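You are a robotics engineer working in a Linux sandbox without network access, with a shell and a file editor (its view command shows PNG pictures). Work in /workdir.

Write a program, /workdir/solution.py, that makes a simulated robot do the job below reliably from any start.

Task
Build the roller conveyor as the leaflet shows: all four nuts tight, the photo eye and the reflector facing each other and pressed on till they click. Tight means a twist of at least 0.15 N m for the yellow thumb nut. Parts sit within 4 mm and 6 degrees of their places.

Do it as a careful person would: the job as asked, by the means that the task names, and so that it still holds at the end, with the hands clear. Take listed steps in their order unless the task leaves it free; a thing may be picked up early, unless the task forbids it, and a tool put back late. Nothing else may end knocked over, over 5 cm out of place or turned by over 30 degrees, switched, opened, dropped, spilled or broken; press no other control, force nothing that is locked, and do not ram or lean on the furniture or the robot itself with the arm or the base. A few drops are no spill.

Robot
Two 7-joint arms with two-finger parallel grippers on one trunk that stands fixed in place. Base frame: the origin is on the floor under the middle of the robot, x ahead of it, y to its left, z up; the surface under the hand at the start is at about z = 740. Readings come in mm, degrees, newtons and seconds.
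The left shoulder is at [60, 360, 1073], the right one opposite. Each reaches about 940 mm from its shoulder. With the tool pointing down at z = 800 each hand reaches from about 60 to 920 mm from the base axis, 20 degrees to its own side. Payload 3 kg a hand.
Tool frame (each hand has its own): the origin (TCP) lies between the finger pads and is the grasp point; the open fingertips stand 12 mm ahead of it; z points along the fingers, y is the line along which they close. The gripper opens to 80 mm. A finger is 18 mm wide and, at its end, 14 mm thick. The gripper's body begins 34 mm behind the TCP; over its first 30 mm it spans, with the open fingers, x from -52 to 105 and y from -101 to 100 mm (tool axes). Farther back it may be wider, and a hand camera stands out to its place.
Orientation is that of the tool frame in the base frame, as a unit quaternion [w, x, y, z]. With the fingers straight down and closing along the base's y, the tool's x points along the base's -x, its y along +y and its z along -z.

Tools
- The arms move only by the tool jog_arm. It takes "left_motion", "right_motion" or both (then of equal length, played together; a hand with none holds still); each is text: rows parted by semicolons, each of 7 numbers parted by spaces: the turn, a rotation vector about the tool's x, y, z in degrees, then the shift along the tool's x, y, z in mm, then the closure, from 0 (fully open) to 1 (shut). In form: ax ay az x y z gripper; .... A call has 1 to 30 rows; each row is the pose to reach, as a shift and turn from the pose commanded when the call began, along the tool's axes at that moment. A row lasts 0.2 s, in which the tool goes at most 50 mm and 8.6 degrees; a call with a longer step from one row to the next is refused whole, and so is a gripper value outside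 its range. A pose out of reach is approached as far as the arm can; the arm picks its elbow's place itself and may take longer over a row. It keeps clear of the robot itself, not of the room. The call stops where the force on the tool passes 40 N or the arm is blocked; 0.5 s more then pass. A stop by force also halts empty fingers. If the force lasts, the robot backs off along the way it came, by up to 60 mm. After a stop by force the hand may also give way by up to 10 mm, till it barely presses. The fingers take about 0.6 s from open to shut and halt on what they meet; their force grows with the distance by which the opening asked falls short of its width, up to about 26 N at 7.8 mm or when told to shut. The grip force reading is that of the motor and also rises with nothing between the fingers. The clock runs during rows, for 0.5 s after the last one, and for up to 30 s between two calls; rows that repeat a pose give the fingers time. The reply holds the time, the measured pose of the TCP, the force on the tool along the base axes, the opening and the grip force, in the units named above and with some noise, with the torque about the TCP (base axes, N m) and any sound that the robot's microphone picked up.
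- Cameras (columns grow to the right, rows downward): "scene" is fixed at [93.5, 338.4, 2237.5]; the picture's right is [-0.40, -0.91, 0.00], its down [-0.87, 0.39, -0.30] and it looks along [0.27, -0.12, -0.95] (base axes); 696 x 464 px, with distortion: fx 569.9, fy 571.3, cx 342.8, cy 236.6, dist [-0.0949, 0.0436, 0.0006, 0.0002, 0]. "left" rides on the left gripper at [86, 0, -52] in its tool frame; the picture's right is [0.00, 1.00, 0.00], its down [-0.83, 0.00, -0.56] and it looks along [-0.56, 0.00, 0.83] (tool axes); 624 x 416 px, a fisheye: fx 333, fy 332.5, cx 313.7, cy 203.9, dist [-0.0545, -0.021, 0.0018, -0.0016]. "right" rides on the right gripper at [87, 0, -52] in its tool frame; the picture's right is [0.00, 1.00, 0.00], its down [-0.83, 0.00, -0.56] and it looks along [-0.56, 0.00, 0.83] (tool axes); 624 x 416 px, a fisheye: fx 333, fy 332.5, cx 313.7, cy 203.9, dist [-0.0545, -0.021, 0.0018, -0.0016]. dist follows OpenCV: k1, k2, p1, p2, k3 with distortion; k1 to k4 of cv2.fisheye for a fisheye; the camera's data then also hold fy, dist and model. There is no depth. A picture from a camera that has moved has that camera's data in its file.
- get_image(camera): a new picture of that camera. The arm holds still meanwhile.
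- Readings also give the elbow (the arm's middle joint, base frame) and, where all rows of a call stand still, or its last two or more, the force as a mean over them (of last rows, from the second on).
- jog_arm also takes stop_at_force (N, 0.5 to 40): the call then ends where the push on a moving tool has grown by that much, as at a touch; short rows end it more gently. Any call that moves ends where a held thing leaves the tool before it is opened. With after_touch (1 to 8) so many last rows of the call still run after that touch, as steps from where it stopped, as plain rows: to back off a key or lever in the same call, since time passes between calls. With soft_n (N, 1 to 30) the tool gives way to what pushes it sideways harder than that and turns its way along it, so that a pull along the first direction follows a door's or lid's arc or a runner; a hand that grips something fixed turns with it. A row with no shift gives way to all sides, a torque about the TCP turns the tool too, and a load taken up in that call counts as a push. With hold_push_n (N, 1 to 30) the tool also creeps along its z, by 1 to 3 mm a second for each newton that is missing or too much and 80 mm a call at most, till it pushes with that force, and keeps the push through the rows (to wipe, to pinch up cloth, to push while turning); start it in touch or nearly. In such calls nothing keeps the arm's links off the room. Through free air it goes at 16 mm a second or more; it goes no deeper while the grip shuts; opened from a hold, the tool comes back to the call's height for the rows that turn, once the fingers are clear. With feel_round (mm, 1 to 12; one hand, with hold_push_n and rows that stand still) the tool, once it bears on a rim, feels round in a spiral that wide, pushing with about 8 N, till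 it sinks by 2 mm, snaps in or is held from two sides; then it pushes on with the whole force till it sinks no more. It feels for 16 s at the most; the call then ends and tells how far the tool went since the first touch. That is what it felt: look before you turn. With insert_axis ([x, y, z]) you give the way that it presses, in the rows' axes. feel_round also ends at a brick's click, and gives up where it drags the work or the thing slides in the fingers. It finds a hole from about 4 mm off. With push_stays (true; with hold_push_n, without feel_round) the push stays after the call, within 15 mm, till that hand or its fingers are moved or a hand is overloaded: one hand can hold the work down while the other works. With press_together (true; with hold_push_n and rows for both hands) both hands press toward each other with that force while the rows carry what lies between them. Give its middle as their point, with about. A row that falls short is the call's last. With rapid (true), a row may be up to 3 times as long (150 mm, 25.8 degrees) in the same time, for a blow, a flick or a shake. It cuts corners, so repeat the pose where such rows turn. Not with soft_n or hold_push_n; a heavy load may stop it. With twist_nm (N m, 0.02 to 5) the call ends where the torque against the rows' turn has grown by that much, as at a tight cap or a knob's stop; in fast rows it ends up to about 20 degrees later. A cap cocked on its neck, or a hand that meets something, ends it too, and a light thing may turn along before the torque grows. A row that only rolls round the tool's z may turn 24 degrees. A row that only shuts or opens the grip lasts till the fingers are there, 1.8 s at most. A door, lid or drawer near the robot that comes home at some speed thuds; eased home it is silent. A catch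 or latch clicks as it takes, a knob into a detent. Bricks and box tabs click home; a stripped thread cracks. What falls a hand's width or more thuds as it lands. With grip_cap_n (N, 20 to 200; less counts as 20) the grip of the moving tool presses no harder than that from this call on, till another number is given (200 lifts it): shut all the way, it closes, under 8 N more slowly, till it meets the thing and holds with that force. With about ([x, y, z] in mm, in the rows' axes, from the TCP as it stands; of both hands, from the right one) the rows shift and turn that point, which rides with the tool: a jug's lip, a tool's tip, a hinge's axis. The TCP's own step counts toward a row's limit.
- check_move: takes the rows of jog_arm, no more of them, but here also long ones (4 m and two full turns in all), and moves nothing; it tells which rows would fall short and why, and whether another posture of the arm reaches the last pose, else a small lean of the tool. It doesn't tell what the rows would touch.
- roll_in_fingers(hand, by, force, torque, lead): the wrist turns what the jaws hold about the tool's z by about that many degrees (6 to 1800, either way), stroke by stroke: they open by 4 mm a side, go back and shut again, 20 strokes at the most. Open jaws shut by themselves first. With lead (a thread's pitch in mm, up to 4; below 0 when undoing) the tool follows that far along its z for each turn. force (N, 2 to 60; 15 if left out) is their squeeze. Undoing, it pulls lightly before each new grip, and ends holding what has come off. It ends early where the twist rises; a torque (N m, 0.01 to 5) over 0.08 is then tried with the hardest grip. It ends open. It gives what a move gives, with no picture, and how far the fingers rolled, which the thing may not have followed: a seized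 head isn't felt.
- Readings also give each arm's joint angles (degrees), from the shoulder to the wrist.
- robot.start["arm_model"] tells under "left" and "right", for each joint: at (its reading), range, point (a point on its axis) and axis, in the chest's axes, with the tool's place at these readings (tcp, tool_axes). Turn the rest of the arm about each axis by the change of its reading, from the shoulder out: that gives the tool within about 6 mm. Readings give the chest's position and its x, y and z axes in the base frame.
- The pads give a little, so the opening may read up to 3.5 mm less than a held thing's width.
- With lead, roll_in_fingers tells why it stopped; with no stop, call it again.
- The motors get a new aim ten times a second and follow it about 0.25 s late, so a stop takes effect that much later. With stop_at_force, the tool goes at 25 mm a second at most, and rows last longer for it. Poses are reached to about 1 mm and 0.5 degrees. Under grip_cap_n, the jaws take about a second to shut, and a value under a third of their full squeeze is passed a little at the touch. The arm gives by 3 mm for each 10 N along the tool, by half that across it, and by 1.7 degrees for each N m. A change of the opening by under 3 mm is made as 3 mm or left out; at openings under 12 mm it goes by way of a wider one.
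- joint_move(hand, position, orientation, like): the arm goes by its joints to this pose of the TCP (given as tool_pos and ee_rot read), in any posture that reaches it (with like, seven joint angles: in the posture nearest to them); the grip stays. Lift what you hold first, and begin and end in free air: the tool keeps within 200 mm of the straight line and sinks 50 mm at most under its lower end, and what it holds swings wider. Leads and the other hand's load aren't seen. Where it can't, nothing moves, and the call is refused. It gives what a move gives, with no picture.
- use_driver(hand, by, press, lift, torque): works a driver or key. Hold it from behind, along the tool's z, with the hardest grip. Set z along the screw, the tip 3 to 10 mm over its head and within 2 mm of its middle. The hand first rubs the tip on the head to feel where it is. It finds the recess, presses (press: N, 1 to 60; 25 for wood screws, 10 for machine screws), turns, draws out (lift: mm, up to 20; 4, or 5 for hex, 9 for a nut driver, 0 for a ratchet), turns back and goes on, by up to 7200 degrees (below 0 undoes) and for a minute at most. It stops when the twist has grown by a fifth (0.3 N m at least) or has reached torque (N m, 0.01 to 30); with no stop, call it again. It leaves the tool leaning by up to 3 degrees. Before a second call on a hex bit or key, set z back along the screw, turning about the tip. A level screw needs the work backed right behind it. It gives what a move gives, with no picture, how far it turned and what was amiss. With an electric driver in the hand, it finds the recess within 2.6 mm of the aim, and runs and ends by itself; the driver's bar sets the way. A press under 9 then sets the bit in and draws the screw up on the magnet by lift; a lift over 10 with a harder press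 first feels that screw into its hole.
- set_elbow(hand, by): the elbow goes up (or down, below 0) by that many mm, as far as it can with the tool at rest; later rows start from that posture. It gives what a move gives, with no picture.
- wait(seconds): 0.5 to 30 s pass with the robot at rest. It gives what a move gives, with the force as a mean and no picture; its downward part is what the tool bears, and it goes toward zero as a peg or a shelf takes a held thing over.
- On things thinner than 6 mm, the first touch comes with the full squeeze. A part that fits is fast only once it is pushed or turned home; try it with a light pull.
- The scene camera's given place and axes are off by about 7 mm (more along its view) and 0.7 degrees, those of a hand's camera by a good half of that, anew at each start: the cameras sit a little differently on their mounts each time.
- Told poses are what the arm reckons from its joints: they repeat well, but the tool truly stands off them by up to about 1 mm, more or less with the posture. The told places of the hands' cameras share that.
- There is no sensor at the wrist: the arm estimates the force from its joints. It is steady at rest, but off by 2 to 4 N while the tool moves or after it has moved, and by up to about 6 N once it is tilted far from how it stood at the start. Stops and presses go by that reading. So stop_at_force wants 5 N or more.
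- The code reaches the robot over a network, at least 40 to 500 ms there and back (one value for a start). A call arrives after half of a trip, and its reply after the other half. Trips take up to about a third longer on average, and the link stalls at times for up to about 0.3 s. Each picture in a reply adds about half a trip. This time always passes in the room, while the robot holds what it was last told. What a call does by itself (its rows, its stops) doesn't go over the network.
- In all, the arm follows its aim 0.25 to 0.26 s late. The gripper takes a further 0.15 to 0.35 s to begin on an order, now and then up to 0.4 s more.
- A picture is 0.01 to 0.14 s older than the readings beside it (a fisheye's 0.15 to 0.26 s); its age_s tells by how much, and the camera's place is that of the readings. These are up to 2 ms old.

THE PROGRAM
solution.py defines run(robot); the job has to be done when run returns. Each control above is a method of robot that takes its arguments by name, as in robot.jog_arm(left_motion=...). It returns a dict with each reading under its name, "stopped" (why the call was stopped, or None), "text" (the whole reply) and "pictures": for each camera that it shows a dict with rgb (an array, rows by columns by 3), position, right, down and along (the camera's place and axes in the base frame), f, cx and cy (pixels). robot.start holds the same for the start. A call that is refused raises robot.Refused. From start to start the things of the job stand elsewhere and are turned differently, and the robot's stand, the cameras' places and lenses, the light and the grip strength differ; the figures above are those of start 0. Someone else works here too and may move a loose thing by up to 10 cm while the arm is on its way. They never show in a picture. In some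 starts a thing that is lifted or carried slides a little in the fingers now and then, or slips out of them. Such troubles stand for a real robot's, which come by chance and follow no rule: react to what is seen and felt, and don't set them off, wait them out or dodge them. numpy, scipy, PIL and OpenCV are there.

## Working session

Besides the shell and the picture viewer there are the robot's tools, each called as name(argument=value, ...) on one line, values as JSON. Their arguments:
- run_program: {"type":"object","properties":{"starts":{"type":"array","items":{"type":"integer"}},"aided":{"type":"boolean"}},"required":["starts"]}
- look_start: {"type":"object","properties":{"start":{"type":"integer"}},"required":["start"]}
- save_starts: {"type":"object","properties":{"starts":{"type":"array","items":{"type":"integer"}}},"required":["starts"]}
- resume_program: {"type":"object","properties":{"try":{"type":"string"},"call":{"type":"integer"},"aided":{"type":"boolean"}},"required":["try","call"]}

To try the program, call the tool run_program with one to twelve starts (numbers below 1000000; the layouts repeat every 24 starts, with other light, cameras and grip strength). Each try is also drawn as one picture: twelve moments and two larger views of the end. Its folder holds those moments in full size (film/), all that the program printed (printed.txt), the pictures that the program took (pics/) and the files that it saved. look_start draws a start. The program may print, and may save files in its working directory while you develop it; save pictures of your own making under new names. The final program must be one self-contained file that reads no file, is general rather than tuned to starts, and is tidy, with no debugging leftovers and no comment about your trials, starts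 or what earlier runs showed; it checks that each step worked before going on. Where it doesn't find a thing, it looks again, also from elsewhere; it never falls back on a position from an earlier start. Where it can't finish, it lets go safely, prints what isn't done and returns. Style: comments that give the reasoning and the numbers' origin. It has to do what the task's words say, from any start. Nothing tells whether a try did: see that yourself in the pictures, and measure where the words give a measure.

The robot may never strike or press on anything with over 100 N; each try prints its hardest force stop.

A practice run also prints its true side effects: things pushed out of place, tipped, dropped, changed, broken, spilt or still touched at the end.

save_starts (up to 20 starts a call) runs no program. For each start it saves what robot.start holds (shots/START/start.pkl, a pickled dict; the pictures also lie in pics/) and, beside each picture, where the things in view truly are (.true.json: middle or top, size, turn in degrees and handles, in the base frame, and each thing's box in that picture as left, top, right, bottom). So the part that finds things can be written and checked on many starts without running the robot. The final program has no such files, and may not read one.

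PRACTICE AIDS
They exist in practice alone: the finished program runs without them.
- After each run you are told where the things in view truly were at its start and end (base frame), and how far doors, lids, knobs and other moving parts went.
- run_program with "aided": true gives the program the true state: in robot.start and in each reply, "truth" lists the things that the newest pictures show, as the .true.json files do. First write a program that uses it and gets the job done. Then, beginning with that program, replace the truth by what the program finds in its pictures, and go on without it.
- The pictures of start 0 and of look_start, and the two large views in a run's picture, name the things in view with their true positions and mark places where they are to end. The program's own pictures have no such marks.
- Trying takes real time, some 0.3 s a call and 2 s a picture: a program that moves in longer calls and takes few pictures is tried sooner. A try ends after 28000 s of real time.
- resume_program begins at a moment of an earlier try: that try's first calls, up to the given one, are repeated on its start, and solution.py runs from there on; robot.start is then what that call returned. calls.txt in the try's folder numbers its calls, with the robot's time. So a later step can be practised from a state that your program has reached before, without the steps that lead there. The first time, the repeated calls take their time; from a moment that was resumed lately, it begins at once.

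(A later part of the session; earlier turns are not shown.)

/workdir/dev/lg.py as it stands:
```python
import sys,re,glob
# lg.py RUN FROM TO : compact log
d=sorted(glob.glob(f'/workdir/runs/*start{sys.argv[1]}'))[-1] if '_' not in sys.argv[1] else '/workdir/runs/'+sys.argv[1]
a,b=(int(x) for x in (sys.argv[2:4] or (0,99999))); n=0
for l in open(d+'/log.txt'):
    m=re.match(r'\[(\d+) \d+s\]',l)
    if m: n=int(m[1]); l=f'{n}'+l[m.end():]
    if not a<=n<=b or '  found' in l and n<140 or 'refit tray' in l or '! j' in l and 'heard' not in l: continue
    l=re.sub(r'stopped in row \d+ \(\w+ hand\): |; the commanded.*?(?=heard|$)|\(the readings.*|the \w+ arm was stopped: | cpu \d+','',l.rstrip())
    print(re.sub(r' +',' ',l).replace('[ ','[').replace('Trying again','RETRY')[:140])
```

run_program(starts=[55,63,64,67,60,51,70,71,53,54,56,57])

```text
start 55: the program ran to its end; ended at 2972 s after 1407 calls; force stops 0; side effects: none; picture: runs/031_start55/film.png
truly, at the start (base frame, mm): grey roller middle [596.0, 457.0, 751.0], turned -46.0 degrees; grey roller middle [621.0, -450.0, 751.0], turned 99.0 degrees; grey roller middle [357.0, 439.0, 751.0], turned -32.0 degrees; grey roller middle [348.0, 271.0, 751.0], turned 41.0 degrees; grey roller middle [574.0, -213.0, 759.0], turned -101.0 degrees; blue roller middle [493.0, 235.0, 753.0], turned 16.0 degrees; grey roller middle [468.0, -456.0, 751.0], turned -132.0 degrees; blue roller middle [557.0, -298.0, 759.0], turned -101.0 degrees; white guide rail middle [290.0, -37.0, 748.0], turned -92.0 degrees; white guide rail middle [373.0, 28.0, 748.0], turned -86.0 degrees; red end stop middle [393.0, -218.0, 764.0], turned -96.0 degrees; yellow thumb nut middle [307.0, 179.0,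 748.0], turned -148.0 degrees; yellow thumb nut middle [626.0, 135.0, 748.0], turned -134.0 degrees; yellow thumb nut middle [457.0, 329.0, 748.0], turned -15.0 degrees; yellow thumb nut middle [264.0, 240.0, 748.0], turned 135.0 degrees; black photo eye middle [335.0, -296.0, 752.0], turned 130.0 degrees
truly, at the end (base frame, mm): grey roller middle [516.0, -73.0, 802.0], turned -90.0 degrees; grey roller middle [516.0, 2.0, 802.0], turned 90.0 degrees; grey roller middle [515.0, 116.0, 802.0], turned -90.0 degrees; grey roller middle [516.0, 79.0, 802.0], turned -90.0 degrees; grey roller middle [516.0, 154.0, 802.0], turned -90.0 degrees; blue roller middle [514.0, -111.0, 802.0], turned -90.0 degrees; grey roller middle [516.0, 40.0, 802.0], turned -90.0 degrees; blue roller middle [516.0, -34.0, 802.0], turned -90.0 degrees; white guide rail middle [567.0, 22.0, 818.0], turned -90.0 degrees; white guide rail middle [463.0, 22.0, 818.0], turned -90.0 degrees; red end stop middle [393.0, -218.0, 764.0], turned -96.0 degrees; yellow thumb nut middle [567.0, -92.0, 834.0], turned 153.0 degrees; yellow thumb nut middle [567.0, 136.0, 834.0], turned 76.0 degrees; yellow thumb nut middle [463.0, 136.0, 834.0], turned -54.0 degrees; yellow thumb nut middle [264.0, 240.0, 748.0], turned 135.0 degrees; black photo eye middle [335.0, -296.0, 752.0], turned 130.0 degrees
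mounted 13 setbacks 24 ['the thumb nut could not be mounted'] | Not finished: the thumb nut could not be mounted. Not mounted: 1 x thumb nut, 1 x end stop, 1 x refl | [1407 2972s] end cpu 247

start 63: the program ran to its end; ended at 2885 s after 1450 calls; force stops 0; side effects: none; picture: runs/031_start63/film.png
truly, at the start (base frame, mm): grey roller middle [885.0, 285.0, 751.0], turned 39.0 degrees; grey roller middle [552.0, -285.0, 751.0], turned -56.0 degrees; grey roller middle [773.0, 498.0, 751.0], turned -154.0 degrees; grey roller middle [668.0, 449.0, 751.0], turned 134.0 degrees; grey roller middle [540.0, -426.0, 751.0], turned 89.0 degrees; blue roller middle [564.0, 323.0, 751.0], turned 92.0 degrees; grey roller middle [883.0, -305.0, 751.0], turned 88.0 degrees; blue roller middle [795.0, -135.0, 751.0], turned -23.0 degrees; white guide rail middle [468.0, -39.0, 748.0], turned 93.0 degrees; white guide rail middle [550.0, 19.0, 748.0], turned -94.0 degrees; red end stop middle [458.0, -314.0, 764.0], turned 174.0 degrees; yellow thumb nut middle [456.0, 190.0, 748.0], turned 73.0 degrees; yellow thumb nut middle [471.0, 262.0, 748.0], turned -47.0 degrees; yellow thumb nut middle [533.0, 244.0, 748.0], turned -72.0 degrees; yellow thumb nut middle [803.0, 143.0, 748.0], turned 93.0 degrees; black photo eye middle [725.0, -471.0, 752.0], turned -134.0 degrees
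truly, at the end (base frame, mm): grey roller middle [665.0, 117.0, 802.0], turned 90.0 degrees; grey roller middle [666.0, 2.0, 802.0], turned -90.0 degrees; grey roller middle [666.0, 40.0, 802.0], turned -90.0 degrees; grey roller middle [666.0, 78.0, 802.0], turned 90.0 degrees; grey roller middle [666.0, -74.0, 802.0], turned 90.0 degrees; blue roller middle [666.0, -36.0, 802.0], turned 90.0 degrees; grey roller middle [665.0, 155.0, 802.0], turned 90.0 degrees; blue roller middle [664.0, -111.0, 802.0], turned 90.0 degrees; white guide rail middle [717.0, 22.0, 818.0], turned 90.0 degrees; white guide rail middle [612.0, 21.0, 818.0], turned -90.0 degrees; red end stop middle [665.0, -146.0, 811.0], turned 90.0 degrees; yellow thumb nut middle [717.0, -92.0, 834.0], turned 8.0 degrees; yellow thumb nut middle [613.0, 136.0, 834.0], turned -89.0 degrees; yellow thumb nut middle [717.0, 136.0, 834.0], turned -124.0 degrees; yellow thumb nut middle [613.0, -92.0, 834.0], turned 141.0 degrees; black photo eye middle [582.0, -35.0, 837.0], turned -90.0 degrees
mounted 16 setbacks 1 [] |                      ^^^^^^^^^^^^^^^^^^^^^^^^^^^^^^^^^^^^^^^ | RuntimeError: call budget spent | [1452 2885s] end cpu 154

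start 64: the program ran to its end; ended at 2962 s after 1450 calls; force stops 0; side effects: roll eye on the floor; picture: runs/031_start64/film.png
truly, at the start (base frame, mm): grey roller middle [727.0, 425.0, 751.0], turned 152.0 degrees; grey roller middle [695.0, -315.0, 759.0], turned -95.0 degrees; grey roller middle [641.0, 240.0, 759.0], turned -95.0 degrees; grey roller middle [637.0, 196.0, 759.0], turned -95.0 degrees; grey roller middle [482.0, -264.0, 751.0], turned -26.0 degrees; blue roller middle [412.0, 265.0, 751.0], turned -177.0 degrees; grey roller middle [490.0, -480.0, 751.0], turned -158.0 degrees; blue roller middle [636.0, -268.0, 756.0], turned -91.0 degrees; white guide rail middle [425.0, -45.0, 748.0], turned -90.0 degrees; white guide rail middle [511.0, -27.0, 748.0], turned -89.0 degrees; red end stop middle [486.0, -369.0, 764.0], turned -82.0 degrees; yellow thumb nut middle [734.0, -135.0, 748.0], turned 157.0 degrees; yellow thumb nut middle [819.0, 295.0, 748.0], turned 79.0 degrees; yellow thumb nut middle [449.0, 152.0, 748.0], turned -27.0 degrees; yellow thumb nut middle [739.0, 17.0, 748.0], turned -116.0 degrees; black photo eye middle [384.0, -246.0, 752.0], turned 60.0 degrees
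truly, at the end (base frame, mm): grey roller middle [616.0, -10.0, 802.0], turned -90.0 degrees; grey roller middle [616.0, 105.0, 802.0], turned -90.0 degrees; grey roller middle [616.0, 28.0, 802.0], turned -90.0 degrees; grey roller middle [616.0, 66.0, 802.0], turned -90.0 degrees; grey roller middle [616.0, -48.0, 802.0], turned -90.0 degrees; blue roller middle [614.0, -161.0, 802.0], turned -90.0 degrees; grey roller middle [616.0, -124.0, 802.0], turned 90.0 degrees; blue roller middle [615.0, -86.0, 802.0], turned -90.0 degrees; white guide rail middle [667.0, -28.0, 818.0], turned -90.0 degrees; white guide rail middle [563.0, -29.0, 818.0], turned -90.0 degrees; red end stop middle [616.0, -196.0, 811.0], turned -90.0 degrees; yellow thumb nut middle [667.0, -142.0, 834.0], turned 18.0 degrees; yellow thumb nut middle [563.0, 86.0, 834.0], turned -2.0 degrees; yellow thumb nut middle [667.0, 86.0, 834.0], turned -72.0 degrees; yellow thumb nut middle [563.0, -142.0, 834.0], turned 151.0 degrees; orange reflector middle [700.0, -85.0, 837.0], turned -90.0 degrees
mounted 16 setbacks 2 [] |                      ^^^^^^^^^^^^^^^^^^^^^^^^^^^^^^^^^^^^^^^ | RuntimeError: call budget spent | [1452 2962s] end cpu 227

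start 67: the program ran to its end; ended at 1853 s after 856 calls; force stops 0; side effects: none; picture: runs/031_start67/film.png
truly, at the start (base frame, mm): grey roller middle [552.0, 439.0, 751.0], turned -109.0 degrees; grey roller middle [440.0, -389.0, 751.0], turned 169.0 degrees; grey roller middle [470.0, 207.0, 751.0], turned 139.0 degrees; grey roller middle [701.0, 161.0, 751.0], turned -88.0 degrees; grey roller middle [710.0, -307.0, 759.0], turned -96.0 degrees; blue roller middle [667.0, 298.0, 759.0], turned -87.0 degrees; grey roller middle [604.0, -496.0, 751.0], turned 79.0 degrees; blue roller middle [624.0, -547.0, 751.0], turned -61.0 degrees; white guide rail middle [441.0, -116.0, 748.0], turned 98.0 degrees; white guide rail middle [530.0, -21.0, 748.0], turned -90.0 degrees; red end stop middle [531.0, -270.0, 764.0], turned 17.0 degrees; yellow thumb nut middle [779.0, -40.0, 748.0], turned 88.0 degrees; yellow thumb nut middle [509.0, 314.0, 748.0], turned -91.0 degrees; yellow thumb nut middle [795.0, 206.0, 748.0], turned 175.0 degrees; yellow thumb nut middle [458.0, 296.0, 748.0], turned -25.0 degrees; black photo eye middle [598.0, -359.0, 752.0], turned -66.0 degrees
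truly, at the end (base frame, mm): grey roller middle [666.0, -48.0, 802.0], turned -90.0 degrees; grey roller middle [665.0, 28.0, 802.0], turned 90.0 degrees; grey roller middle [665.0, -10.0, 802.0], turned 90.0 degrees; grey roller middle [665.0, 105.0, 802.0], turned -90.0 degrees; grey roller middle [666.0, 67.0, 802.0], turned -90.0 degrees; blue roller middle [665.0, -85.0, 802.0], turned -90.0 degrees; grey roller middle [666.0, -124.0, 802.0], turned 90.0 degrees; blue roller middle [665.0, -162.0, 802.0], turned -90.0 degrees; white guide rail middle [717.0, -27.0, 818.0], turned 90.0 degrees; white guide rail middle [614.0, -28.0, 818.0], turned -90.0 degrees; red end stop middle [665.0, -196.0, 811.0], turned -90.0 degrees; yellow thumb nut middle [613.0, -142.0, 834.0], turned 119.0 degrees; yellow thumb nut middle [717.0, 86.0, 834.0], turned 147.0 degrees; yellow thumb nut middle [613.0, 86.0, 834.0], turned 48.0 degrees; yellow thumb nut middle [717.0, -142.0, 834.0], turned -150.0 degrees; black photo eye middle [582.0, -85.0, 837.0], turned -89.0 degrees
mounted 17 setbacks 2 [] | The conveyor is built. | [856 1853s] end cpu 88

start 60: the program ran to its end; ended at 1855 s after 866 calls; force stops 0; side effects: none; picture: runs/031_start60/film.png
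truly, at the start (base frame, mm): grey roller middle [447.0, 442.0, 751.0], turned 175.0 degrees; grey roller middle [468.0, -468.0, 751.0], turned 112.0 degrees; grey roller middle [394.0, 248.0, 751.0], turned -46.0 degrees; grey roller middle [442.0, 14.0, 751.0], turned 0.0 degrees; grey roller middle [753.0, -320.0, 756.0], turned 78.0 degrees; blue roller middle [673.0, 436.0, 751.0], turned 18.0 degrees; grey roller middle [747.0, -490.0, 751.0], turned 84.0 degrees; blue roller middle [705.0, -378.0, 759.0], turned 86.0 degrees; white guide rail middle [378.0, -43.0, 748.0], turned -86.0 degrees; white guide rail middle [424.0, -31.0, 748.0], turned -89.0 degrees; red end stop middle [430.0, -347.0, 764.0], turned 29.0 degrees; yellow thumb nut middle [374.0, 142.0, 748.0], turned -175.0 degrees; yellow thumb nut middle [313.0, 195.0, 748.0], turned -75.0 degrees; yellow thumb nut middle [321.0, -60.0, 748.0], turned 168.0 degrees; yellow thumb nut middle [336.0, 353.0, 748.0], turned -146.0 degrees; black photo eye middle [427.0, -246.0, 752.0], turned -136.0 degrees
truly, at the end (base frame, mm): grey roller middle [565.0, -10.0, 802.0], turned -90.0 degrees; grey roller middle [566.0, 66.0, 802.0], turned 90.0 degrees; grey roller middle [565.0, 28.0, 802.0], turned -90.0 degrees; grey roller middle [566.0, 105.0, 802.0], turned 90.0 degrees; grey roller middle [566.0, -123.0, 802.0], turned 90.0 degrees; blue roller middle [565.0, -86.0, 802.0], turned 90.0 degrees; grey roller middle [566.0, -48.0, 802.0], turned 90.0 degrees; blue roller middle [566.0, -161.0, 802.0], turned 90.0 degrees; white guide rail middle [618.0, -28.0, 818.0], turned -90.0 degrees; white guide rail middle [513.0, -28.0, 818.0], turned -90.0 degrees; red end stop middle [566.0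, -196.0, 811.0], turned -90.0 degrees; yellow thumb nut middle [617.0, 86.0, 834.0], turned 133.0 degrees; yellow thumb nut middle [513.0, 86.0, 834.0], turned -126.0 degrees; yellow thumb nut middle [617.0, -142.0, 834.0], turned 139.0 degrees; yellow thumb nut middle [513.0, -142.0, 834.0], turned -169.0 degrees; black photo eye middle [482.0, -85.0, 837.0], turned -89.0 degrees
mounted 16 setbacks 1 ['no guide rail can be reached'] | Not finished: no guide rail can be reached. Not mounted: 1 x guide rail | [866 1855s] end cpu 133

start 51: the program ran to its end; ended at 1915 s after 786 calls; force stops 1, the hardest at 43 N; side effects: none; picture: runs/031_start51/film.png
truly, at the start (base frame, mm): grey roller middle [529.0, 278.0, 759.0], turned -85.0 degrees; grey roller middle [642.0, -395.0, 751.0], turned -49.0 degrees; grey roller middle [586.0, 199.0, 751.0], turned 84.0 degrees; grey roller middle [688.0, 304.0, 751.0], turned 0.0 degrees; grey roller middle [457.0, -237.0, 751.0], turned -175.0 degrees; blue roller middle [542.0, 346.0, 759.0], turned -84.0 degrees; grey roller middle [477.0, -446.0, 751.0], turned -175.0 degrees; blue roller middle [332.0, -440.0, 751.0], turned 86.0 degrees; white guide rail middle [307.0, 31.0, 748.0], turned 99.0 degrees; white guide rail middle [397.0, -6.0, 748.0], turned -90.0 degrees; red end stop middle [390.0, -264.0, 764.0], turned -71.0 degrees; yellow thumb nut middle [501.0, 455.0, 748.0], turned 101.0 degrees; yellow thumb nut middle [380.0, 338.0, 748.0], turned -109.0 degrees; yellow thumb nut middle [325.0, 328.0, 748.0], turned 157.0 degrees; yellow thumb nut middle [424.0, 269.0, 748.0], turned -69.0 degrees; black photo eye middle [589.0, -191.0, 752.0], turned 2.0 degrees
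truly, at the end (base frame, mm): grey roller middle [515.0, 79.0, 802.0], turned -90.0 degrees; grey roller middle [516.0, 3.0, 802.0], turned -90.0 degrees; grey roller middle [515.0, 155.0, 802.0], turned 90.0 degrees; grey roller middle [516.0, -74.0, 802.0], turned 90.0 degrees; grey roller middle [514.0, 118.0, 802.0], turned -90.0 degrees; blue roller middle [516.0, -34.0, 802.0], turned -90.0 degrees; grey roller middle [516.0, 40.0, 802.0], turned 90.0 degrees; blue roller middle [515.0, -112.0, 802.0], turned 90.0 degrees; white guide rail middle [567.0, 22.0, 818.0], turned 90.0 degrees; white guide rail middle [463.0, 23.0, 818.0], turned -90.0 degrees; red end stop middle [515.0, -146.0, 811.0], turned -90.0 degrees; yellow thumb nut middle [567.0, 136.0, 834.0], turned -22.0 degrees; yellow thumb nut middle [463.0, 136.0, 834.0], turned -163.0 degrees; yellow thumb nut middle [463.0, -92.0, 834.0], turned 117.0 degrees; yellow thumb nut middle [567.0, -92.0, 834.0], turned -124.0 degrees; black photo eye middle [432.0, -35.0, 837.0], turned -90.0 degrees
mounted 15 setbacks 2 ['no grey roller can be reached'] | Not finished: no grey roller can be reached. Not mounted: 1 x grey roller, 1 x guide rail | [786 1915s] end cpu 98

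start 70: the program ran to its end; ended at 1736 s after 774 calls; force stops 0; side effects: none; picture: runs/031_start70/film.png
truly, at the start (base frame, mm): grey roller middle [512.0, 377.0, 751.0], turned 171.0 degrees; grey roller middle [694.0, -458.0, 751.0], turned 72.0 degrees; grey roller middle [500.0, 66.0, 751.0], turned -177.0 degrees; grey roller middle [669.0, 234.0, 759.0], turned -102.0 degrees; grey roller middle [603.0, -289.0, 751.0], turned 24.0 degrees; blue roller middle [787.0, 450.0, 751.0], turned -76.0 degrees; grey roller middle [740.0, -365.0, 759.0], turned -85.0 degrees; blue roller middle [818.0, -289.0, 751.0], turned 80.0 degrees; white guide rail middle [423.0, -16.0, 748.0], turned -92.0 degrees; white guide rail middle [462.0, 111.0, 748.0], turned -91.0 degrees; red end stop middle [487.0, -248.0, 764.0], turned 117.0 degrees; yellow thumb nut middle [528.0, 256.0, 748.0], turned -30.0 degrees; yellow thumb nut middle [401.0, 272.0, 748.0], turned 137.0 degrees; yellow thumb nut middle [506.0, -80.0, 748.0], turned -178.0 degrees; yellow thumb nut middle [393.0, 164.0, 748.0], turned 57.0 degrees; black photo eye middle [369.0, -126.0, 752.0], turned 79.0 degrees
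truly, at the end (base frame, mm): grey roller middle [616.0, 40.0, 802.0], turned -90.0 degrees; grey roller middle [616.0, 3.0, 802.0], turned 90.0 degrees; grey roller middle [616.0, 154.0, 802.0], turned -90.0 degrees; grey roller middle [616.0, 116.0, 802.0], turned 90.0 degrees; grey roller middle [615.0, -73.0, 802.0], turned -90.0 degrees; blue roller middle [615.0, -34.0, 802.0], turned -90.0 degrees; grey roller middle [616.0, 79.0, 802.0], turned -90.0 degrees; blue roller middle [615.0, -112.0, 802.0], turned 90.0 degrees; white guide rail middle [667.0, 21.0, 818.0], turned -90.0 degrees; white guide rail middle [563.0, 21.0, 818.0], turned 90.0 degrees; red end stop middle [616.0, -145.0, 811.0], turned 90.0 degrees; yellow thumb nut middle [667.0, -92.0, 834.0], turned -86.0 degrees; yellow thumb nut middle [563.0, 136.0, 834.0], turned 70.0 degrees; yellow thumb nut middle [563.0, -92.0, 834.0], turned -131.0 degrees; yellow thumb nut middle [667.0, 136.0, 834.0], turned 14.0 degrees; black photo eye middle [532.0, -35.0, 837.0], turned -90.0 degrees
mounted 17 setbacks 0 [] | The conveyor is built. | [774 1736s] end cpu 67

start 71: the program ran to its end; ended at 2011 s after 761 calls; force stops 1, the hardest at 40 N; side effects: none; picture: runs/031_start71/film.png
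truly, at the start (base frame, mm): grey roller middle [641.0, 365.0, 759.0], turned -122.0 degrees; grey roller middle [624.0, -237.0, 759.0], turned -67.0 degrees; grey roller middle [594.0, 343.0, 759.0], turned -124.0 degrees; grey roller middle [569.0, 306.0, 759.0], turned -124.0 degrees; grey roller middle [474.0, -167.0, 751.0], turned 132.0 degrees; blue roller middle [704.0, 519.0, 751.0], turned -97.0 degrees; grey roller middle [513.0, -430.0, 751.0], turned 160.0 degrees; blue roller middle [669.0, -414.0, 751.0], turned -43.0 degrees; white guide rail middle [386.0, 172.0, 748.0], turned -90.0 degrees; white guide rail middle [436.0, 44.0, 748.0], turned -97.0 degrees; red end stop middle [356.0, -174.0, 764.0], turned -155.0 degrees; yellow thumb nut middle [377.0, -33.0, 748.0], turned -72.0 degrees; yellow thumb nut middle [431.0, 287.0, 748.0], turned -95.0 degrees; yellow thumb nut middle [334.0, 298.0, 748.0], turned -67.0 degrees; yellow thumb nut middle [450.0, 440.0, 748.0], turned 42.0 degrees; black photo eye middle [393.0, -291.0, 752.0], turned -41.0 degrees
truly, at the end (base frame, mm): grey roller middle [566.0, 128.0, 802.0], turned -90.0 degrees; grey roller middle [566.0, 91.0, 802.0], turned -90.0 degrees; grey roller middle [565.0, 166.0, 802.0], turned -90.0 degrees; grey roller middle [566.0, 204.0, 802.0], turned -90.0 degrees; grey roller middle [566.0, 52.0, 802.0], turned 90.0 degrees; blue roller middle [566.0, -62.0, 802.0], turned -90.0 degrees; grey roller middle [565.0, -23.0, 802.0], turned 90.0 degrees; blue roller middle [566.0, 16.0, 802.0], turned -90.0 degrees; white guide rail middle [617.0, 72.0, 818.0], turned -90.0 degrees; white guide rail middle [513.0, 72.0, 818.0], turned -90.0 degrees; red end stop middle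 [565.0, -96.0, 811.0], turned -90.0 degrees; yellow thumb nut middle [617.0, 186.0, 834.0], turned -109.0 degrees; yellow thumb nut middle [513.0, 186.0, 834.0], turned -141.0 degrees; yellow thumb nut middle [513.0, -42.0, 834.0], turned -95.0 degrees; yellow thumb nut middle [617.0, -42.0, 834.0], turned -81.0 degrees; black photo eye middle [482.0, 15.0, 837.0], turned -90.0 degrees
mounted 15 setbacks 3 ['no grey roller can be reached'] | Not finished: no grey roller can be reached. Not mounted: 1 x grey roller, 1 x guide rail | [761 2010s] end cpu 86

start 53: the program ran to its end; ended at 1857 s after 859 calls; force stops 0; side effects: none; picture: runs/031_start53/film.png
truly, at the start (base frame, mm): grey roller middle [537.0, 197.0, 751.0], turned -90.0 degrees; grey roller middle [501.0, -271.0, 759.0], turned -85.0 degrees; grey roller middle [634.0, 286.0, 751.0], turned -10.0 degrees; grey roller middle [345.0, 368.0, 751.0], turned -108.0 degrees; grey roller middle [448.0, -195.0, 751.0], turned 104.0 degrees; blue roller middle [543.0, 427.0, 751.0], turned -90.0 degrees; grey roller middle [709.0, -416.0, 751.0], turned -116.0 degrees; blue roller middle [505.0, -315.0, 759.0], turned -85.0 degrees; white guide rail middle [343.0, -190.0, 748.0], turned -86.0 degrees; white guide rail middle [282.0, 8.0, 748.0], turned 95.0 degrees; red end stop middle [375.0, -406.0, 764.0], turned -91.0 degrees; yellow thumb nut middle [390.0, 82.0, 748.0], turned 120.0 degrees; yellow thumb nut middle [447.0, 262.0, 748.0], turned -110.0 degrees; yellow thumb nut middle [395.0, 196.0, 748.0], turned -48.0 degrees; yellow thumb nut middle [324.0, 232.0, 748.0], turned -136.0 degrees; black photo eye middle [396.0, -126.0, 752.0], turned 80.0 degrees
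truly, at the end (base frame, mm): grey roller middle [515.0, 154.0, 802.0], turned 90.0 degrees; grey roller middle [516.0, 40.0, 802.0], turned -90.0 degrees; grey roller middle [516.0, 2.0, 802.0], turned 90.0 degrees; grey roller middle [515.0, 78.0, 802.0], turned -90.0 degrees; grey roller middle [515.0, 116.0, 802.0], turned -90.0 degrees; blue roller middle [515.0, -112.0, 802.0], turned -90.0 degrees; grey roller middle [516.0, -74.0, 802.0], turned -90.0 degrees; blue roller middle [515.0, -34.0, 802.0], turned -90.0 degrees; white guide rail middle [567.0, 22.0, 818.0], turned -90.0 degrees; white guide rail middle [464.0, 22.0, 818.0], turned 90.0 degrees; red end stop middle [515.0, -146.0, 811.0], turned -90.0 degrees; yellow thumb nut middle [463.0, 136.0, 834.0], turned 165.0 degrees; yellow thumb nut middle [463.0, -92.0, 834.0], turned -167.0 degrees; yellow thumb nut middle [567.0, -92.0, 834.0], turned -84.0 degrees; yellow thumb nut middle [567.0, 136.0, 834.0], turned 96.0 degrees; black photo eye middle [432.0, -35.0, 837.0], turned -90.0 degrees
mounted 17 setbacks 1 [] | The conveyor is built. | [859 1856s] end cpu 80

start 54: the program ran to its end; ended at 1821 s after 806 calls; force stops 0; side effects: none; picture: runs/031_start54/film.png
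truly, at the start (base frame, mm): grey roller middle [385.0, 394.0, 751.0], turned 144.0 degrees; grey roller middle [418.0, -266.0, 751.0], turned 29.0 degrees; grey roller middle [697.0, 280.0, 759.0], turned -56.0 degrees; grey roller middle [497.0, 324.0, 751.0], turned -165.0 degrees; grey roller middle [595.0, -195.0, 759.0], turned -90.0 degrees; blue roller middle [662.0, 507.0, 751.0], turned -136.0 degrees; grey roller middle [590.0, -436.0, 751.0], turned -141.0 degrees; blue roller middle [608.0, -143.0, 751.0], turned -94.0 degrees; white guide rail middle [385.0, 74.0, 748.0], turned -91.0 degrees; white guide rail middle [433.0, 66.0, 748.0], turned -96.0 degrees; red end stop middle [382.0, -152.0, 764.0], turned 121.0 degrees; yellow thumb nut middle [564.0, 267.0, 748.0], turned -165.0 degrees; yellow thumb nut middle [338.0, 148.0, 748.0], turned -129.0 degrees; yellow thumb nut middle [403.0, 260.0, 748.0], turned -176.0 degrees; yellow thumb nut middle [528.0, 501.0, 748.0], turned -16.0 degrees; black photo eye middle [506.0, -424.0, 752.0], turned -23.0 degrees
truly, at the end (base frame, mm): grey roller middle [566.0, 166.0, 802.0], turned -90.0 degrees; grey roller middle [565.0, -24.0, 802.0], turned -90.0 degrees; grey roller middle [566.0, 128.0, 802.0], turned 90.0 degrees; grey roller middle [565.0, 52.0, 802.0], turned -90.0 degrees; grey roller middle [566.0, 205.0, 802.0], turned 90.0 degrees; blue roller middle [565.0, 16.0, 802.0], turned -90.0 degrees; grey roller middle [565.0, 90.0, 802.0], turned 90.0 degrees; blue roller middle [565.0, -62.0, 802.0], turned -90.0 degrees; white guide rail middle [617.0, 71.0, 818.0], turned -90.0 degrees; white guide rail middle [513.0, 71.0, 818.0], turned -90.0 degrees; red end stop middle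 [566.0, -96.0, 811.0], turned -90.0 degrees; yellow thumb nut middle [513.0, -42.0, 834.0], turned 154.0 degrees; yellow thumb nut middle [617.0, 186.0, 834.0], turned -175.0 degrees; yellow thumb nut middle [513.0, 186.0, 834.0], turned 123.0 degrees; yellow thumb nut middle [617.0, -42.0, 834.0], turned -127.0 degrees; black photo eye middle [482.0, 15.0, 837.0], turned -89.0 degrees
mounted 17 setbacks 0 [] | The conveyor is built. | [806 1821s] end cpu 80

start 56: the program ran to its end; ended at 2821 s after 1450 calls; force stops 0; side effects: none; picture: runs/031_start56/film.png
truly, at the start (base frame, mm): grey roller middle [408.0, 494.0, 751.0], turned -114.0 degrees; grey roller middle [554.0, -215.0, 759.0], turned -73.0 degrees; grey roller middle [543.0, 248.0, 751.0], turned -89.0 degrees; grey roller middle [468.0, 381.0, 751.0], turned 144.0 degrees; grey roller middle [575.0, -133.0, 757.0], turned 93.0 degrees; blue roller middle [700.0, 467.0, 751.0], turned -119.0 degrees; grey roller middle [669.0, -243.0, 751.0], turned 7.0 degrees; blue roller middle [568.0, -257.0, 759.0], turned -73.0 degrees; white guide rail middle [338.0, -6.0, 748.0], turned 89.0 degrees; white guide rail middle [443.0, 92.0, 748.0], turned -91.0 degrees; red end stop middle [427.0, -250.0, 764.0], turned -170.0 degrees; yellow thumb nut middle [392.0, 297.0, 748.0], turned -65.0 degrees; yellow thumb nut middle [325.0, 359.0, 748.0], turned -12.0 degrees; yellow thumb nut middle [371.0, 193.0, 748.0], turned -45.0 degrees; yellow thumb nut middle [580.0, 574.0, 748.0], turned 132.0 degrees; black photo eye middle [511.0, -440.0, 752.0], turned 35.0 degrees
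truly, at the end (base frame, mm): grey roller middle [566.0, 128.0, 802.0], turned -90.0 degrees; grey roller middle [566.0, 52.0, 802.0], turned -90.0 degrees; grey roller middle [566.0, 204.0, 802.0], turned -90.0 degrees; grey roller middle [565.0, 90.0, 802.0], turned -90.0 degrees; grey roller middle [565.0, 166.0, 802.0], turned -90.0 degrees; blue roller middle [565.0, 16.0, 802.0], turned -90.0 degrees; grey roller middle [566.0, -24.0, 802.0], turned -90.0 degrees; blue roller middle [566.0, -62.0, 802.0], turned -90.0 degrees; white guide rail middle [617.0, 72.0, 818.0], turned 90.0 degrees; white guide rail middle [513.0, 71.0, 818.0], turned -90.0 degrees; red end stop middle [427.0, -250.0, 764.0], turned -170.0 degrees; yellow thumb nut middle [617.0, -42.0, 834.0], turned -126.0 degrees; yellow thumb nut middle [513.0, 186.0, 834.0], turned -39.0 degrees; yellow thumb nut middle [617.0, 186.0, 834.0], turned -104.0 degrees; yellow thumb nut middle [618.0, 410.0, 760.0], turned 13.0 degrees; black photo eye middle [511.0, -440.0, 752.0], turned 35.0 degrees
mounted 13 setbacks 4 [] |                      ^^^^^^^^^^^^^^^^^^^^^^^^^^^^^^^^^^^^^^^ | RuntimeError: call budget spent | [1452 2820s] end cpu 159

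start 57: the program ran to its end; ended at 2827 s after 1209 calls; force stops 0; side effects: none; picture: runs/031_start57/film.png
truly, at the start (base frame, mm): grey roller middle [509.0, 272.0, 751.0], turned 90.0 degrees; grey roller middle [632.0, -155.0, 751.0], turned -90.0 degrees; grey roller middle [667.0, 257.0, 751.0], turned -73.0 degrees; grey roller middle [533.0, 447.0, 751.0], turned 7.0 degrees; grey roller middle [449.0, -396.0, 751.0], turned 39.0 degrees; blue roller middle [645.0, 391.0, 759.0], turned -90.0 degrees; grey roller middle [835.0, -314.0, 751.0], turned -18.0 degrees; blue roller middle [638.0, -426.0, 751.0], turned -78.0 degrees; white guide rail middle [415.0, 37.0, 748.0], turned -80.0 degrees; white guide rail middle [482.0, 61.0, 748.0], turned -89.0 degrees; red end stop middle [401.0, -216.0, 764.0], turned -174.0 degrees; yellow thumb nut middle [819.0, 461.0, 748.0], turned 125.0 degrees; yellow thumb nut middle [823.0, 391.0, 748.0], turned 68.0 degrees; yellow thumb nut middle [509.0, 321.0, 748.0], turned 39.0 degrees; yellow thumb nut middle [633.0, 515.0, 748.0], turned -34.0 degrees; black photo eye middle [474.0, -185.0, 752.0], turned -18.0 degrees
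truly, at the end (base frame, mm): grey roller middle [616.0, 90.0, 802.0], turned 90.0 degrees; grey roller middle [614.0, 205.0, 802.0], turned 90.0 degrees; grey roller middle [615.0, 166.0, 802.0], turned 90.0 degrees; grey roller middle [616.0, 52.0, 802.0], turned 90.0 degrees; grey roller middle [616.0, 128.0, 802.0], turned -90.0 degrees; blue roller middle [615.0, 16.0, 802.0], turned -90.0 degrees; grey roller middle [616.0, -24.0, 802.0], turned -90.0 degrees; blue roller middle [616.0, -62.0, 802.0], turned -90.0 degrees; white guide rail middle [667.0, 71.0, 818.0], turned -90.0 degrees; white guide rail middle [563.0, 72.0, 818.0], turned -90.0 degrees; red end stop middle [615.0, -96.0, 811.0], turned 90.0 degrees; yellow thumb nut middle [563.0, -42.0, 834.0], turned 17.0 degrees; yellow thumb nut middle [563.0, 186.0, 834.0], turned -61.0 degrees; yellow thumb nut middle [667.0, -42.0, 834.0], turned -23.0 degrees; yellow thumb nut middle [667.0, 186.0, 834.0], turned -166.0 degrees; black photo eye middle [532.0, 15.0, 837.0], turned -90.0 degrees
mounted 16 setbacks 1 ['no guide rail can be reached'] | Not finished: no guide rail can be reached. Not mounted: 1 x guide rail | [1209 2827s] end cpu 134
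```

```bash
cd /workdir; for s in 55 56; do echo == $s; python dev/lg.py $s 130 2000 | awk '/RETRY/{p=1} p' | grep -v "seat\| load\|refit\|insert True\|twist\|tight" | head -48; done
```

```text
== 55
RETRY: the fingers closed to 0.0 mm and not on the thumb nut
591 found thumb nut (264,239,748) -0 up [0. 0. 1.] 0.94
591 missing {}
591 PICK left thumb nut (264,239,748) -> (463,-92,834) lean 0 cost 5.5
RETRY: the fingers closed to 0.0 mm and not on the thumb nut
627 found thumb nut (264,240,748) -0 up [0. 0. 1.] 0.94
627 missing {}
627 PICK left thumb nut (264,240,748) -> (463,-92,834) lean 0 cost 6.5
RETRY: the fingers closed to 0.0 mm and not on the thumb nut
663 found thumb nut (264,240,748) -0 up [0. 0. 1.] 0.93
663 missing {}
663 PICK left thumb nut (264,240,748) -> (463,-92,834) lean 0 cost 7.5
RETRY: the fingers closed to 0.0 mm and not on the thumb nut
699 found thumb nut (264,239,748) -0 up [0. 0. 1.] 0.93
699 missing {}
699 PICK left thumb nut (264,239,748) -> (463,-92,834) lean 0 cost 8.5
RETRY: the fingers closed to 0.0 mm and not on the thumb nut
735 found thumb nut (264,240,748) -0 up [0. 0. 1.] 0.91
735 missing {}
735 PICK left thumb nut (264,240,748) -> (463,-92,834) lean 0 cost 10.0
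RETRY: the fingers closed to 0.0 mm and not on the thumb nut
771 found thumb nut (264,239,748) -0 up [0. 0. 1.] 0.93
771 missing {}
771 PICK left thumb nut (264,239,748) -> (463,-92,834) lean 0 cost 10.4
RETRY: the fingers closed to 0.0 mm and not on the thumb nut
807 found thumb nut (264,239,748) -0 up [0. 0. 1.] 0.93
807 missing {}
807 PICK left thumb nut (264,239,748) -> (463,-92,834) lean 0 cost 12.0
RETRY: the fingers closed to 0.0 mm and not on the thumb nut
843 found thumb nut (264,240,748) -0 up [0. 0. 1.] 0.97
843 missing {}
843 PICK left thumb nut (264,240,748) -> (463,-92,834) lean 0 cost 13.0
RETRY: the fingers closed to 0.0 mm and not on the thumb nut
879 found thumb nut (264,239,748) -0 up [0. 0. 1.] 0.92
879 missing {}
879 PICK left thumb nut (264,239,748) -> (463,-92,834) lean 0 cost 13.4
RETRY: the fingers closed to 0.0 mm and not on the thumb nut
915 found thumb nut (264,240,748) -0 up [0. 0. 1.] 0.95
915 missing {}
915 PICK left thumb nut (264,240,748) -> (463,-92,834) lean 0 cost 14.5
RETRY: the fingers closed to 0.0 mm and not on the thumb nut
951 found thumb nut (264,240,748) -0 up [0. 0. 1.] 0.93
951 missing {}
951 PICK left thumb nut (264,240,748) -> (463,-92,834) lean 0 cost 16.0
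RETRY: the fingers closed to 0.0 mm and not on the thumb nut
987 found thumb nut (264,240,748) -0 up [0. 0. 1.] 0.97
987 missing {}
987 PICK left thumb nut (264,240,748) -> (463,-92,834) lean 0 cost 17.0
== 56
RETRY: the held thing left the tool
186 found grey roller (666,-241,751) 97 up [0. 0. 1.] 0.85
186 missing {}
186 PICK left grey roller (468,381,751) -> (564,53,802) lean 0 cost 0.7
RETRY: the held thing left the tool
209 found grey roller (469,383,751) 52 up [-0. 0. 1.] 0.81
209 missing {}
209 PICK left grey roller (408,493,751) -> (564,53,802) lean 0 cost 0.9
RETRY: the held thing left the tool
232 found grey roller (409,499,751) 156 up [-0. -0. 1.] 0.78
232 missing {}
232 PICK right grey roller (554,-215,759) -> (564,53,802) lean 0 cost 1.1
257 PICK right grey roller (665,-241,751) -> (564,-23,802) lean 0 cost 1.5
282 PICK left grey roller (469,383,751) -> (564,91,802) lean 0 cost 1.7
315 PICK left grey roller (409,497,751) -> (564,129,802) lean 0 cost 1.9
338 PUSH left grey roller (574,-133,756) [83. -2.8 0. ] lean 10 cost 3.0
352 gone grey roller (655,-136,755)
359 found grey roller (618,-136,751) -2 up [-0. -0. 1.] 0.85
359 missing {}
359 PUSH right grey roller (618,-136,751) [39. -1.2 0. ] lean 10 cost 2.6
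375 PICK right grey roller (654,-137,751) -> (564,167,802) lean 0 cost 1.2
402 PUSH left grey roller (543,249,751) [123. 2.2 0. ] lean 14 cost 3.2
419 PICK left grey roller (663,246,751) -> (565,205,802) lean 0 cost 0.6
441 PICK left guide rail (338,-6,748) -> (616,72,818) lean 0 cost 0.4
466 PUSH right guide rail (442,93,748) [-53. 1.1 0. ] lean 22 cost 3.3
482 PICK left guide rail (393,93,748) -> (512,72,818) lean 0 cost 0.5
512 PICK right thumb nut (371,193,748) -> (617,186,834) lean 0 cost 0.0
555 PICK left thumb nut (580,574,748) -> (616,-42,834) lean 0 cost 0.0
570 ! joint_move stopped (left hand): the held thing left the toolheard: thud
RETRY: stopped (left hand): the held thing left the tool
586 rejected thumb nut (620,411,748) 0.62
586 missing {'thumb nut': 1}
596 rejected thumb nut (620,411,748) 0.62
596 missing {'thumb nut': 1}
605 rejected thumb nut (619,411,748) 0.64
605 missing {'thumb nut': 1}
614 rejected thumb nut (619,411,748) 0.56
614 missing {'thumb nut': 1}
623 rejected thumb nut (619,411,748) 0.56
623 missing {'thumb nut': 1}
623 PICK left thumb nut (391,296,748) -> (616,-42,834) lean 0 cost 1.0
666 PICK left thumb nut (325,359,748) -> (513,186,834) lean 0 cost 3.4
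772 rejected thumb nut (621,409,752) 0.60
772 missing {'thumb nut': 1}
823 missing {'thumb nut': 1}
884 rejected thumb nut (621,410,752) 0.58
884 missing {'thumb nut': 1}
945 rejected thumb nut (617,408,748) 0.59
```

```bash
cd /workdir; for s in 64 63; do echo == $s; python dev/lg.py $s 130 2000 | awk '/PICK.*end stop/{p=1} /RETRY/||p' | head -62; done
```

```text
== 64
RETRY: the held thing left the tool
711 PICK right end stop (485,-368,764) -> (615,-195,812) lean 0 cost 0.3
728 load [0. -0.3 0.1] [-0.1 -0.2 0.1]
732 insert True [0.2 -0.3 -1.3] F [-6. -0.6 11.1]
737 seat end stop [0.3 -0.1 -1.5] [0.4 0.3 -0.4] 0.96
737 PICK right reflector (382,-175,752) -> (700,-84,837) lean 45 cost 3.5
753 frame not registered
753 load [0.4 -0.1 0.2] [-0. -0.1 0. ]
759 ! jog_arm heard: snap
759 insert True [0.5 -0.5 -1.6] F [-7.9 -3.2 21.4]
764 seat reflector [-0.6 -0.4 -0.7] [0.7 0.4 0.3] 0.84
822 found photo eye (382,-245,752) -25 up [-0. -1. 0.] 0.75
822 missing {}
822 PICK right photo eye (382,-245,752) -> (530,-85,837) lean 45 cost 4.1
RETRY: stopped (right hand): the held thing left the tool
839 ! joint_move heard: thud
849 missing {'photo eye': 1}
852 missing {'photo eye': 1}
855 missing {'photo eye': 1}
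858 missing {'photo eye': 1}
861 missing {'photo eye': 1}
914 missing {'photo eye': 1}
968 missing {'photo eye': 1}
1021 missing {'photo eye': 1}
1075 missing {'photo eye': 1}
1130 missing {'photo eye': 1}
1183 missing {'photo eye': 1}
1237 missing {'photo eye': 1}
1295 missing {'photo eye': 1}
1352 missing {'photo eye': 1}
1408 missing {'photo eye': 1}
Traceback (most recent call last):
 File "solution.py", line 2021, in run
 builder.build()
 ~~~~~~~~~~~~~^^
 File "solution.py", line 1988, in build
 self.fill(*task)
 ~~~~~~~~~^^^^^^^
 File "solution.py", line 2120, in fill
 try: _fill(self, *a)
 ~~~~~^^^^^^^^^^
 File "solution.py", line 1967, in fill
 self.lookout.take_stock(planner.dice.uniform(-60, 60, 2))
 ~~~~~~~~~~~~~~~~~~~~~~~^^^^^^^^^^^^^^^^^^^^^^^^^^^^^^^^^^
 File "solution.py", line 1641, in take_stock
 views += self.look_at(point)
 ~~~~~~~~~~~~^^^^^^^
 File "solution.py", line 1556, in look_at
 return [arm.look()]
 ~~~~~~~~^^
 File "solution.py", line 2068, in g
 r = f(*a, **k)
 File "solution.py", line 544, in look
 self.read(self.robot.wait(seconds=0.5)) # a picture is up to 0.26 s old, and has to show the hand at rest
 ~~~~~~~~~~~~~~~^^^^^^^^^^^^^
 File "solution.py", line 2051, in call
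 if s.n > BUDGET: raise RuntimeError('call budget spent')
 ^^^^^^^^^^^^^^^^^^^^^^^^^^^^^^^^^^^^^^^
RuntimeError: call budget spent

During handling of the above exception, another exception occurred:

== 63
676 PICK right end stop (458,-314,764) -> (665,-145,812) lean 0 cost 0.5
693 load [-0. 0.6 -0.1] [0.1 0.2 0.1]
698 insert True [0.6 0.2 -0.7] F [-2.5 -2.8 8.1]
703 seat end stop [0. -0.3 -1.3] [0.3 0.2 -0.3] 0.94
703 PICK right reflector (415,-175,752) -> (750,-35,837) lean 45 cost 3.7
719 frame not registered
719 load [0. 0.5 -0.7] [0. -3.9 0. ]
723 ! jog_arm heard: snap
723 insert True [0.1 -0.4 -0.7] F [-8. -3.6 22.4]
728 seat reflector [-0.5 -0.8 -0.3] [0.5 0.1 0.1] 0.82
728 PICK right photo eye (726,-472,752) -> (485,5,752) lean 0 cost 4.6
740 put down at (485,5,752)
749 load [0.3 0.4 0. ] [-0. -0.1 0.1]
756 PICK right photo eye (484,6,752) -> (580,-35,837) lean 45 cost 4.0
773 frame not registered
773 load [0.3 0.5 -0. ] [0. -0.1 0. ]
776 ! jog_arm heard: snap
776 insert True [0.1 -0.4 -1.2] F [-7.7 -5.7 26.5]
781 seat photo eye [-0.5 0.1 -1. ] [0.2 -0. 0.1] 0.94
781 INSPECT
792 seat photo eye [0.2 0.2 -0.3] [-0.2 0.1 0.1] 0.82
792 seat reflector [-0.4 -0.2 -0.8] [0.2 -0.7 0.5] 0.89
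792 seat end stop [0.1 -0.6 -1.1] [-0.5 -0.1 -0.2] 0.95
792 seat thumb nut [-0.1 0.4 -0.6] [0.2 0.2 -0. ] 0.90
792 seat thumb nut [0.2 -0.2 0.4] [0. -0.2 0. ] 0.97
792 seat thumb nut [-0.5 0.1 -0.5] [-0.1 0. 0. ] 0.93
792 seat thumb nut [-0.1 -0.3 -1. ] [0.3 -0.3 -0. ] 0.96
792 seat guide rail [-4.1 -0.7 1.9] [1.1 -2.6 -0.3] 0.75
795 seat guide rail [-3.2 -1. 5.8] [0.1 -2.3 -0.1] 0.83
795 seat guide rail [-3.2 -1. 5.8] [0.1 -2.3 -0.1] 0.83
795 seat guide rail [-0.6 -0.4 -1.3] [-0.2 0.2 0. ] 0.95
795 seat grey roller [0.4 4.4 1.5] [0. -0.3 -0.1] 0.75
799 seat grey roller [0.4 -0.4 -0.7] [0. -0.2 -0.2] 0.83
799 seat grey roller [-0.1 3.8 0.9] [-0. 0.1 -0.1] 0.76
802 seat grey roller [-0.2 -0.5 -0.7] [0. -0.3 -0.1] 0.82
802 seat grey roller [0.5 -0.4 -0.2] [-0. 0.1 0.3] 0.79
802 seat grey roller [0.5 -0.6 -0.3] [0. -0.1 -0.1] 0.88
802 seat grey roller [0.9 -0.4 -0. ] [-0. 0.3 -0.2] 0.88
802 seat grey roller [0.8 -0.7 -0.3] [-0. 0. -0.] 0.85
802 seat blue roller [-1.6 -0.3 -0.9] [0. -0.3 -0.1] 0.87
802 seat blue roller [0.9 -0.7 -0.8] [-0. 0.1 -0.1] 0.88
802 PUSH right guide rail (610,21,824) [-0. -15. 0.] lean 0 cost 1.2
RETRY: the guide rail does not slide freely
828 missing {'guide rail': 1}
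832 missing {'guide rail': 1}
837 missing {'guide rail': 1}
840 missing {'guide rail': 1}
843 missing {'guide rail': 1}
898 missing {'guide rail': 1}
952 missing {'guide rail': 1}
1004 missing {'guide rail': 1}
1054 missing {'guide rail': 1}
1107 missing {'guide rail': 1}
1159 missing {'guide rail': 1}
1210 missing {'guide rail': 1}
1263 missing {'guide rail': 1}
1315 missing {'guide rail': 1}
1365 missing {'guide rail': 1}
1416 missing {'guide rail': 1}
Traceback (most recent call last):
 File "solution.py", line 2021, in run
 builder.build()
```

```bash
cd /workdir; for s in 51 71 57 60 67 53; do echo == $s; python dev/lg.py $s 0 2000 | awk '/INSPECT/{exit} 1' | grep -B2 -A2 "RETRY\|force on\|gone\|rejected\|missing {'" | grep -v " load\|insert True\|twist\|tight\|^--" | head -32; done; grep -h "force on" runs/031_start{51,71}/log.txt | cut -c1-150; grep -h "INSPECT" runs/031_start{51,71}/log.txt
```

```text
== 51
== 71
320 seat grey roller [0.2 2. -0.2] [0. 1.1 3. ] 0.74
320 PICK right guide rail (386,172,747) -> (617,72,818) lean 0 cost 0.3
329 gone guide rail (386,172,748)
RETRY: the guide rail does not lie as it did
341 found guide rail (378,226,748) 90 up [0. 0. 1.] 0.97
341 missing {}
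== 57
507 seat thumb nut [0.6 0.9 0.3] [-0. 0.2 0. ] 0.93
507 PICK left thumb nut (819,461,748) -> (666,-42,834) lean 0 cost 0.0
RETRY: the fingers closed to 0.0 mm and not on the thumb nut
529 found thumb nut (831,514,748) -0 up [0. 0. 1.] 0.99
529 missing {}
== 60
== 67
423 seat guide rail [1.2 -0. -0.7] [0.4 0.2 0. ] 1.00
423 PICK left thumb nut (795,205,748) -> (717,86,834) lean 0 cost 0.0
427 gone thumb nut (795,205,748)
RETRY: the thumb nut does not lie as it did
437 found thumb nut (861,209,748) -0 up [0. 0. 1.] 0.96
437 missing {}
612 PUSH left thumb nut (779,-39,748) [-0. -39. 0.] lean 20 cost 14.5
629 refit thumb nut (780,-74,748) [0.5 3.5 0. ] 0.0
RETRY: the thumb nut does not slide freely
640 found thumb nut (780,-70,748) -0 up [0. 0. 1.] 0.91
640 missing {}
== 53
145 seat blue roller [0.4 0.6 -0.9] [0. 0.1 -0. ] 0.93
145 PUSH left blue roller (543,427,751) [0. 27. 0.] lean 0 cost 0.9
160 gone blue roller (543,451,751)
168 found blue roller (543,460,751) 0 up [0. -0. 1.] 0.78
168 missing {}
339 refit grey roller (601,197,751) [0.7 -2.5 0. ] 0.6
339 PICK left grey roller (602,194,751) -> (515,117,802) lean 0 cost 1.1
RETRY: the held thing left the tool
363 found grey roller (706,215,751) 21 up [0. 0. 1.] 0.81
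363 missing {}
838 frame not registered
841 ! jog_arm the force on the tool changed by as much as was askedheard: snap
846 seat photo eye [-0.2 -0.2 -0.7] [-0.5 0.2 0.3] 0.91
[760 1870s]   ! jog_arm stopped in row 3 (right hand): the force on the tool passed its limit at 43 N (the readings are from after the stop); the comm
Trying again: the right arm was stopped: stopped in row 3 (right hand): the force on the tool passed its limit at 43 N (the readings are from after th
[748 1983s]   ! jog_arm stopped in row 2 (left hand): the force on the tool passed its limit at 40 N (the readings are from after the stop); the comma
Trying again: the left arm was stopped: stopped in row 2 (left hand): the force on the tool passed its limit at 40 N (the readings are from after the 
[732 1822s] INSPECT
[718 1927s] INSPECT
```

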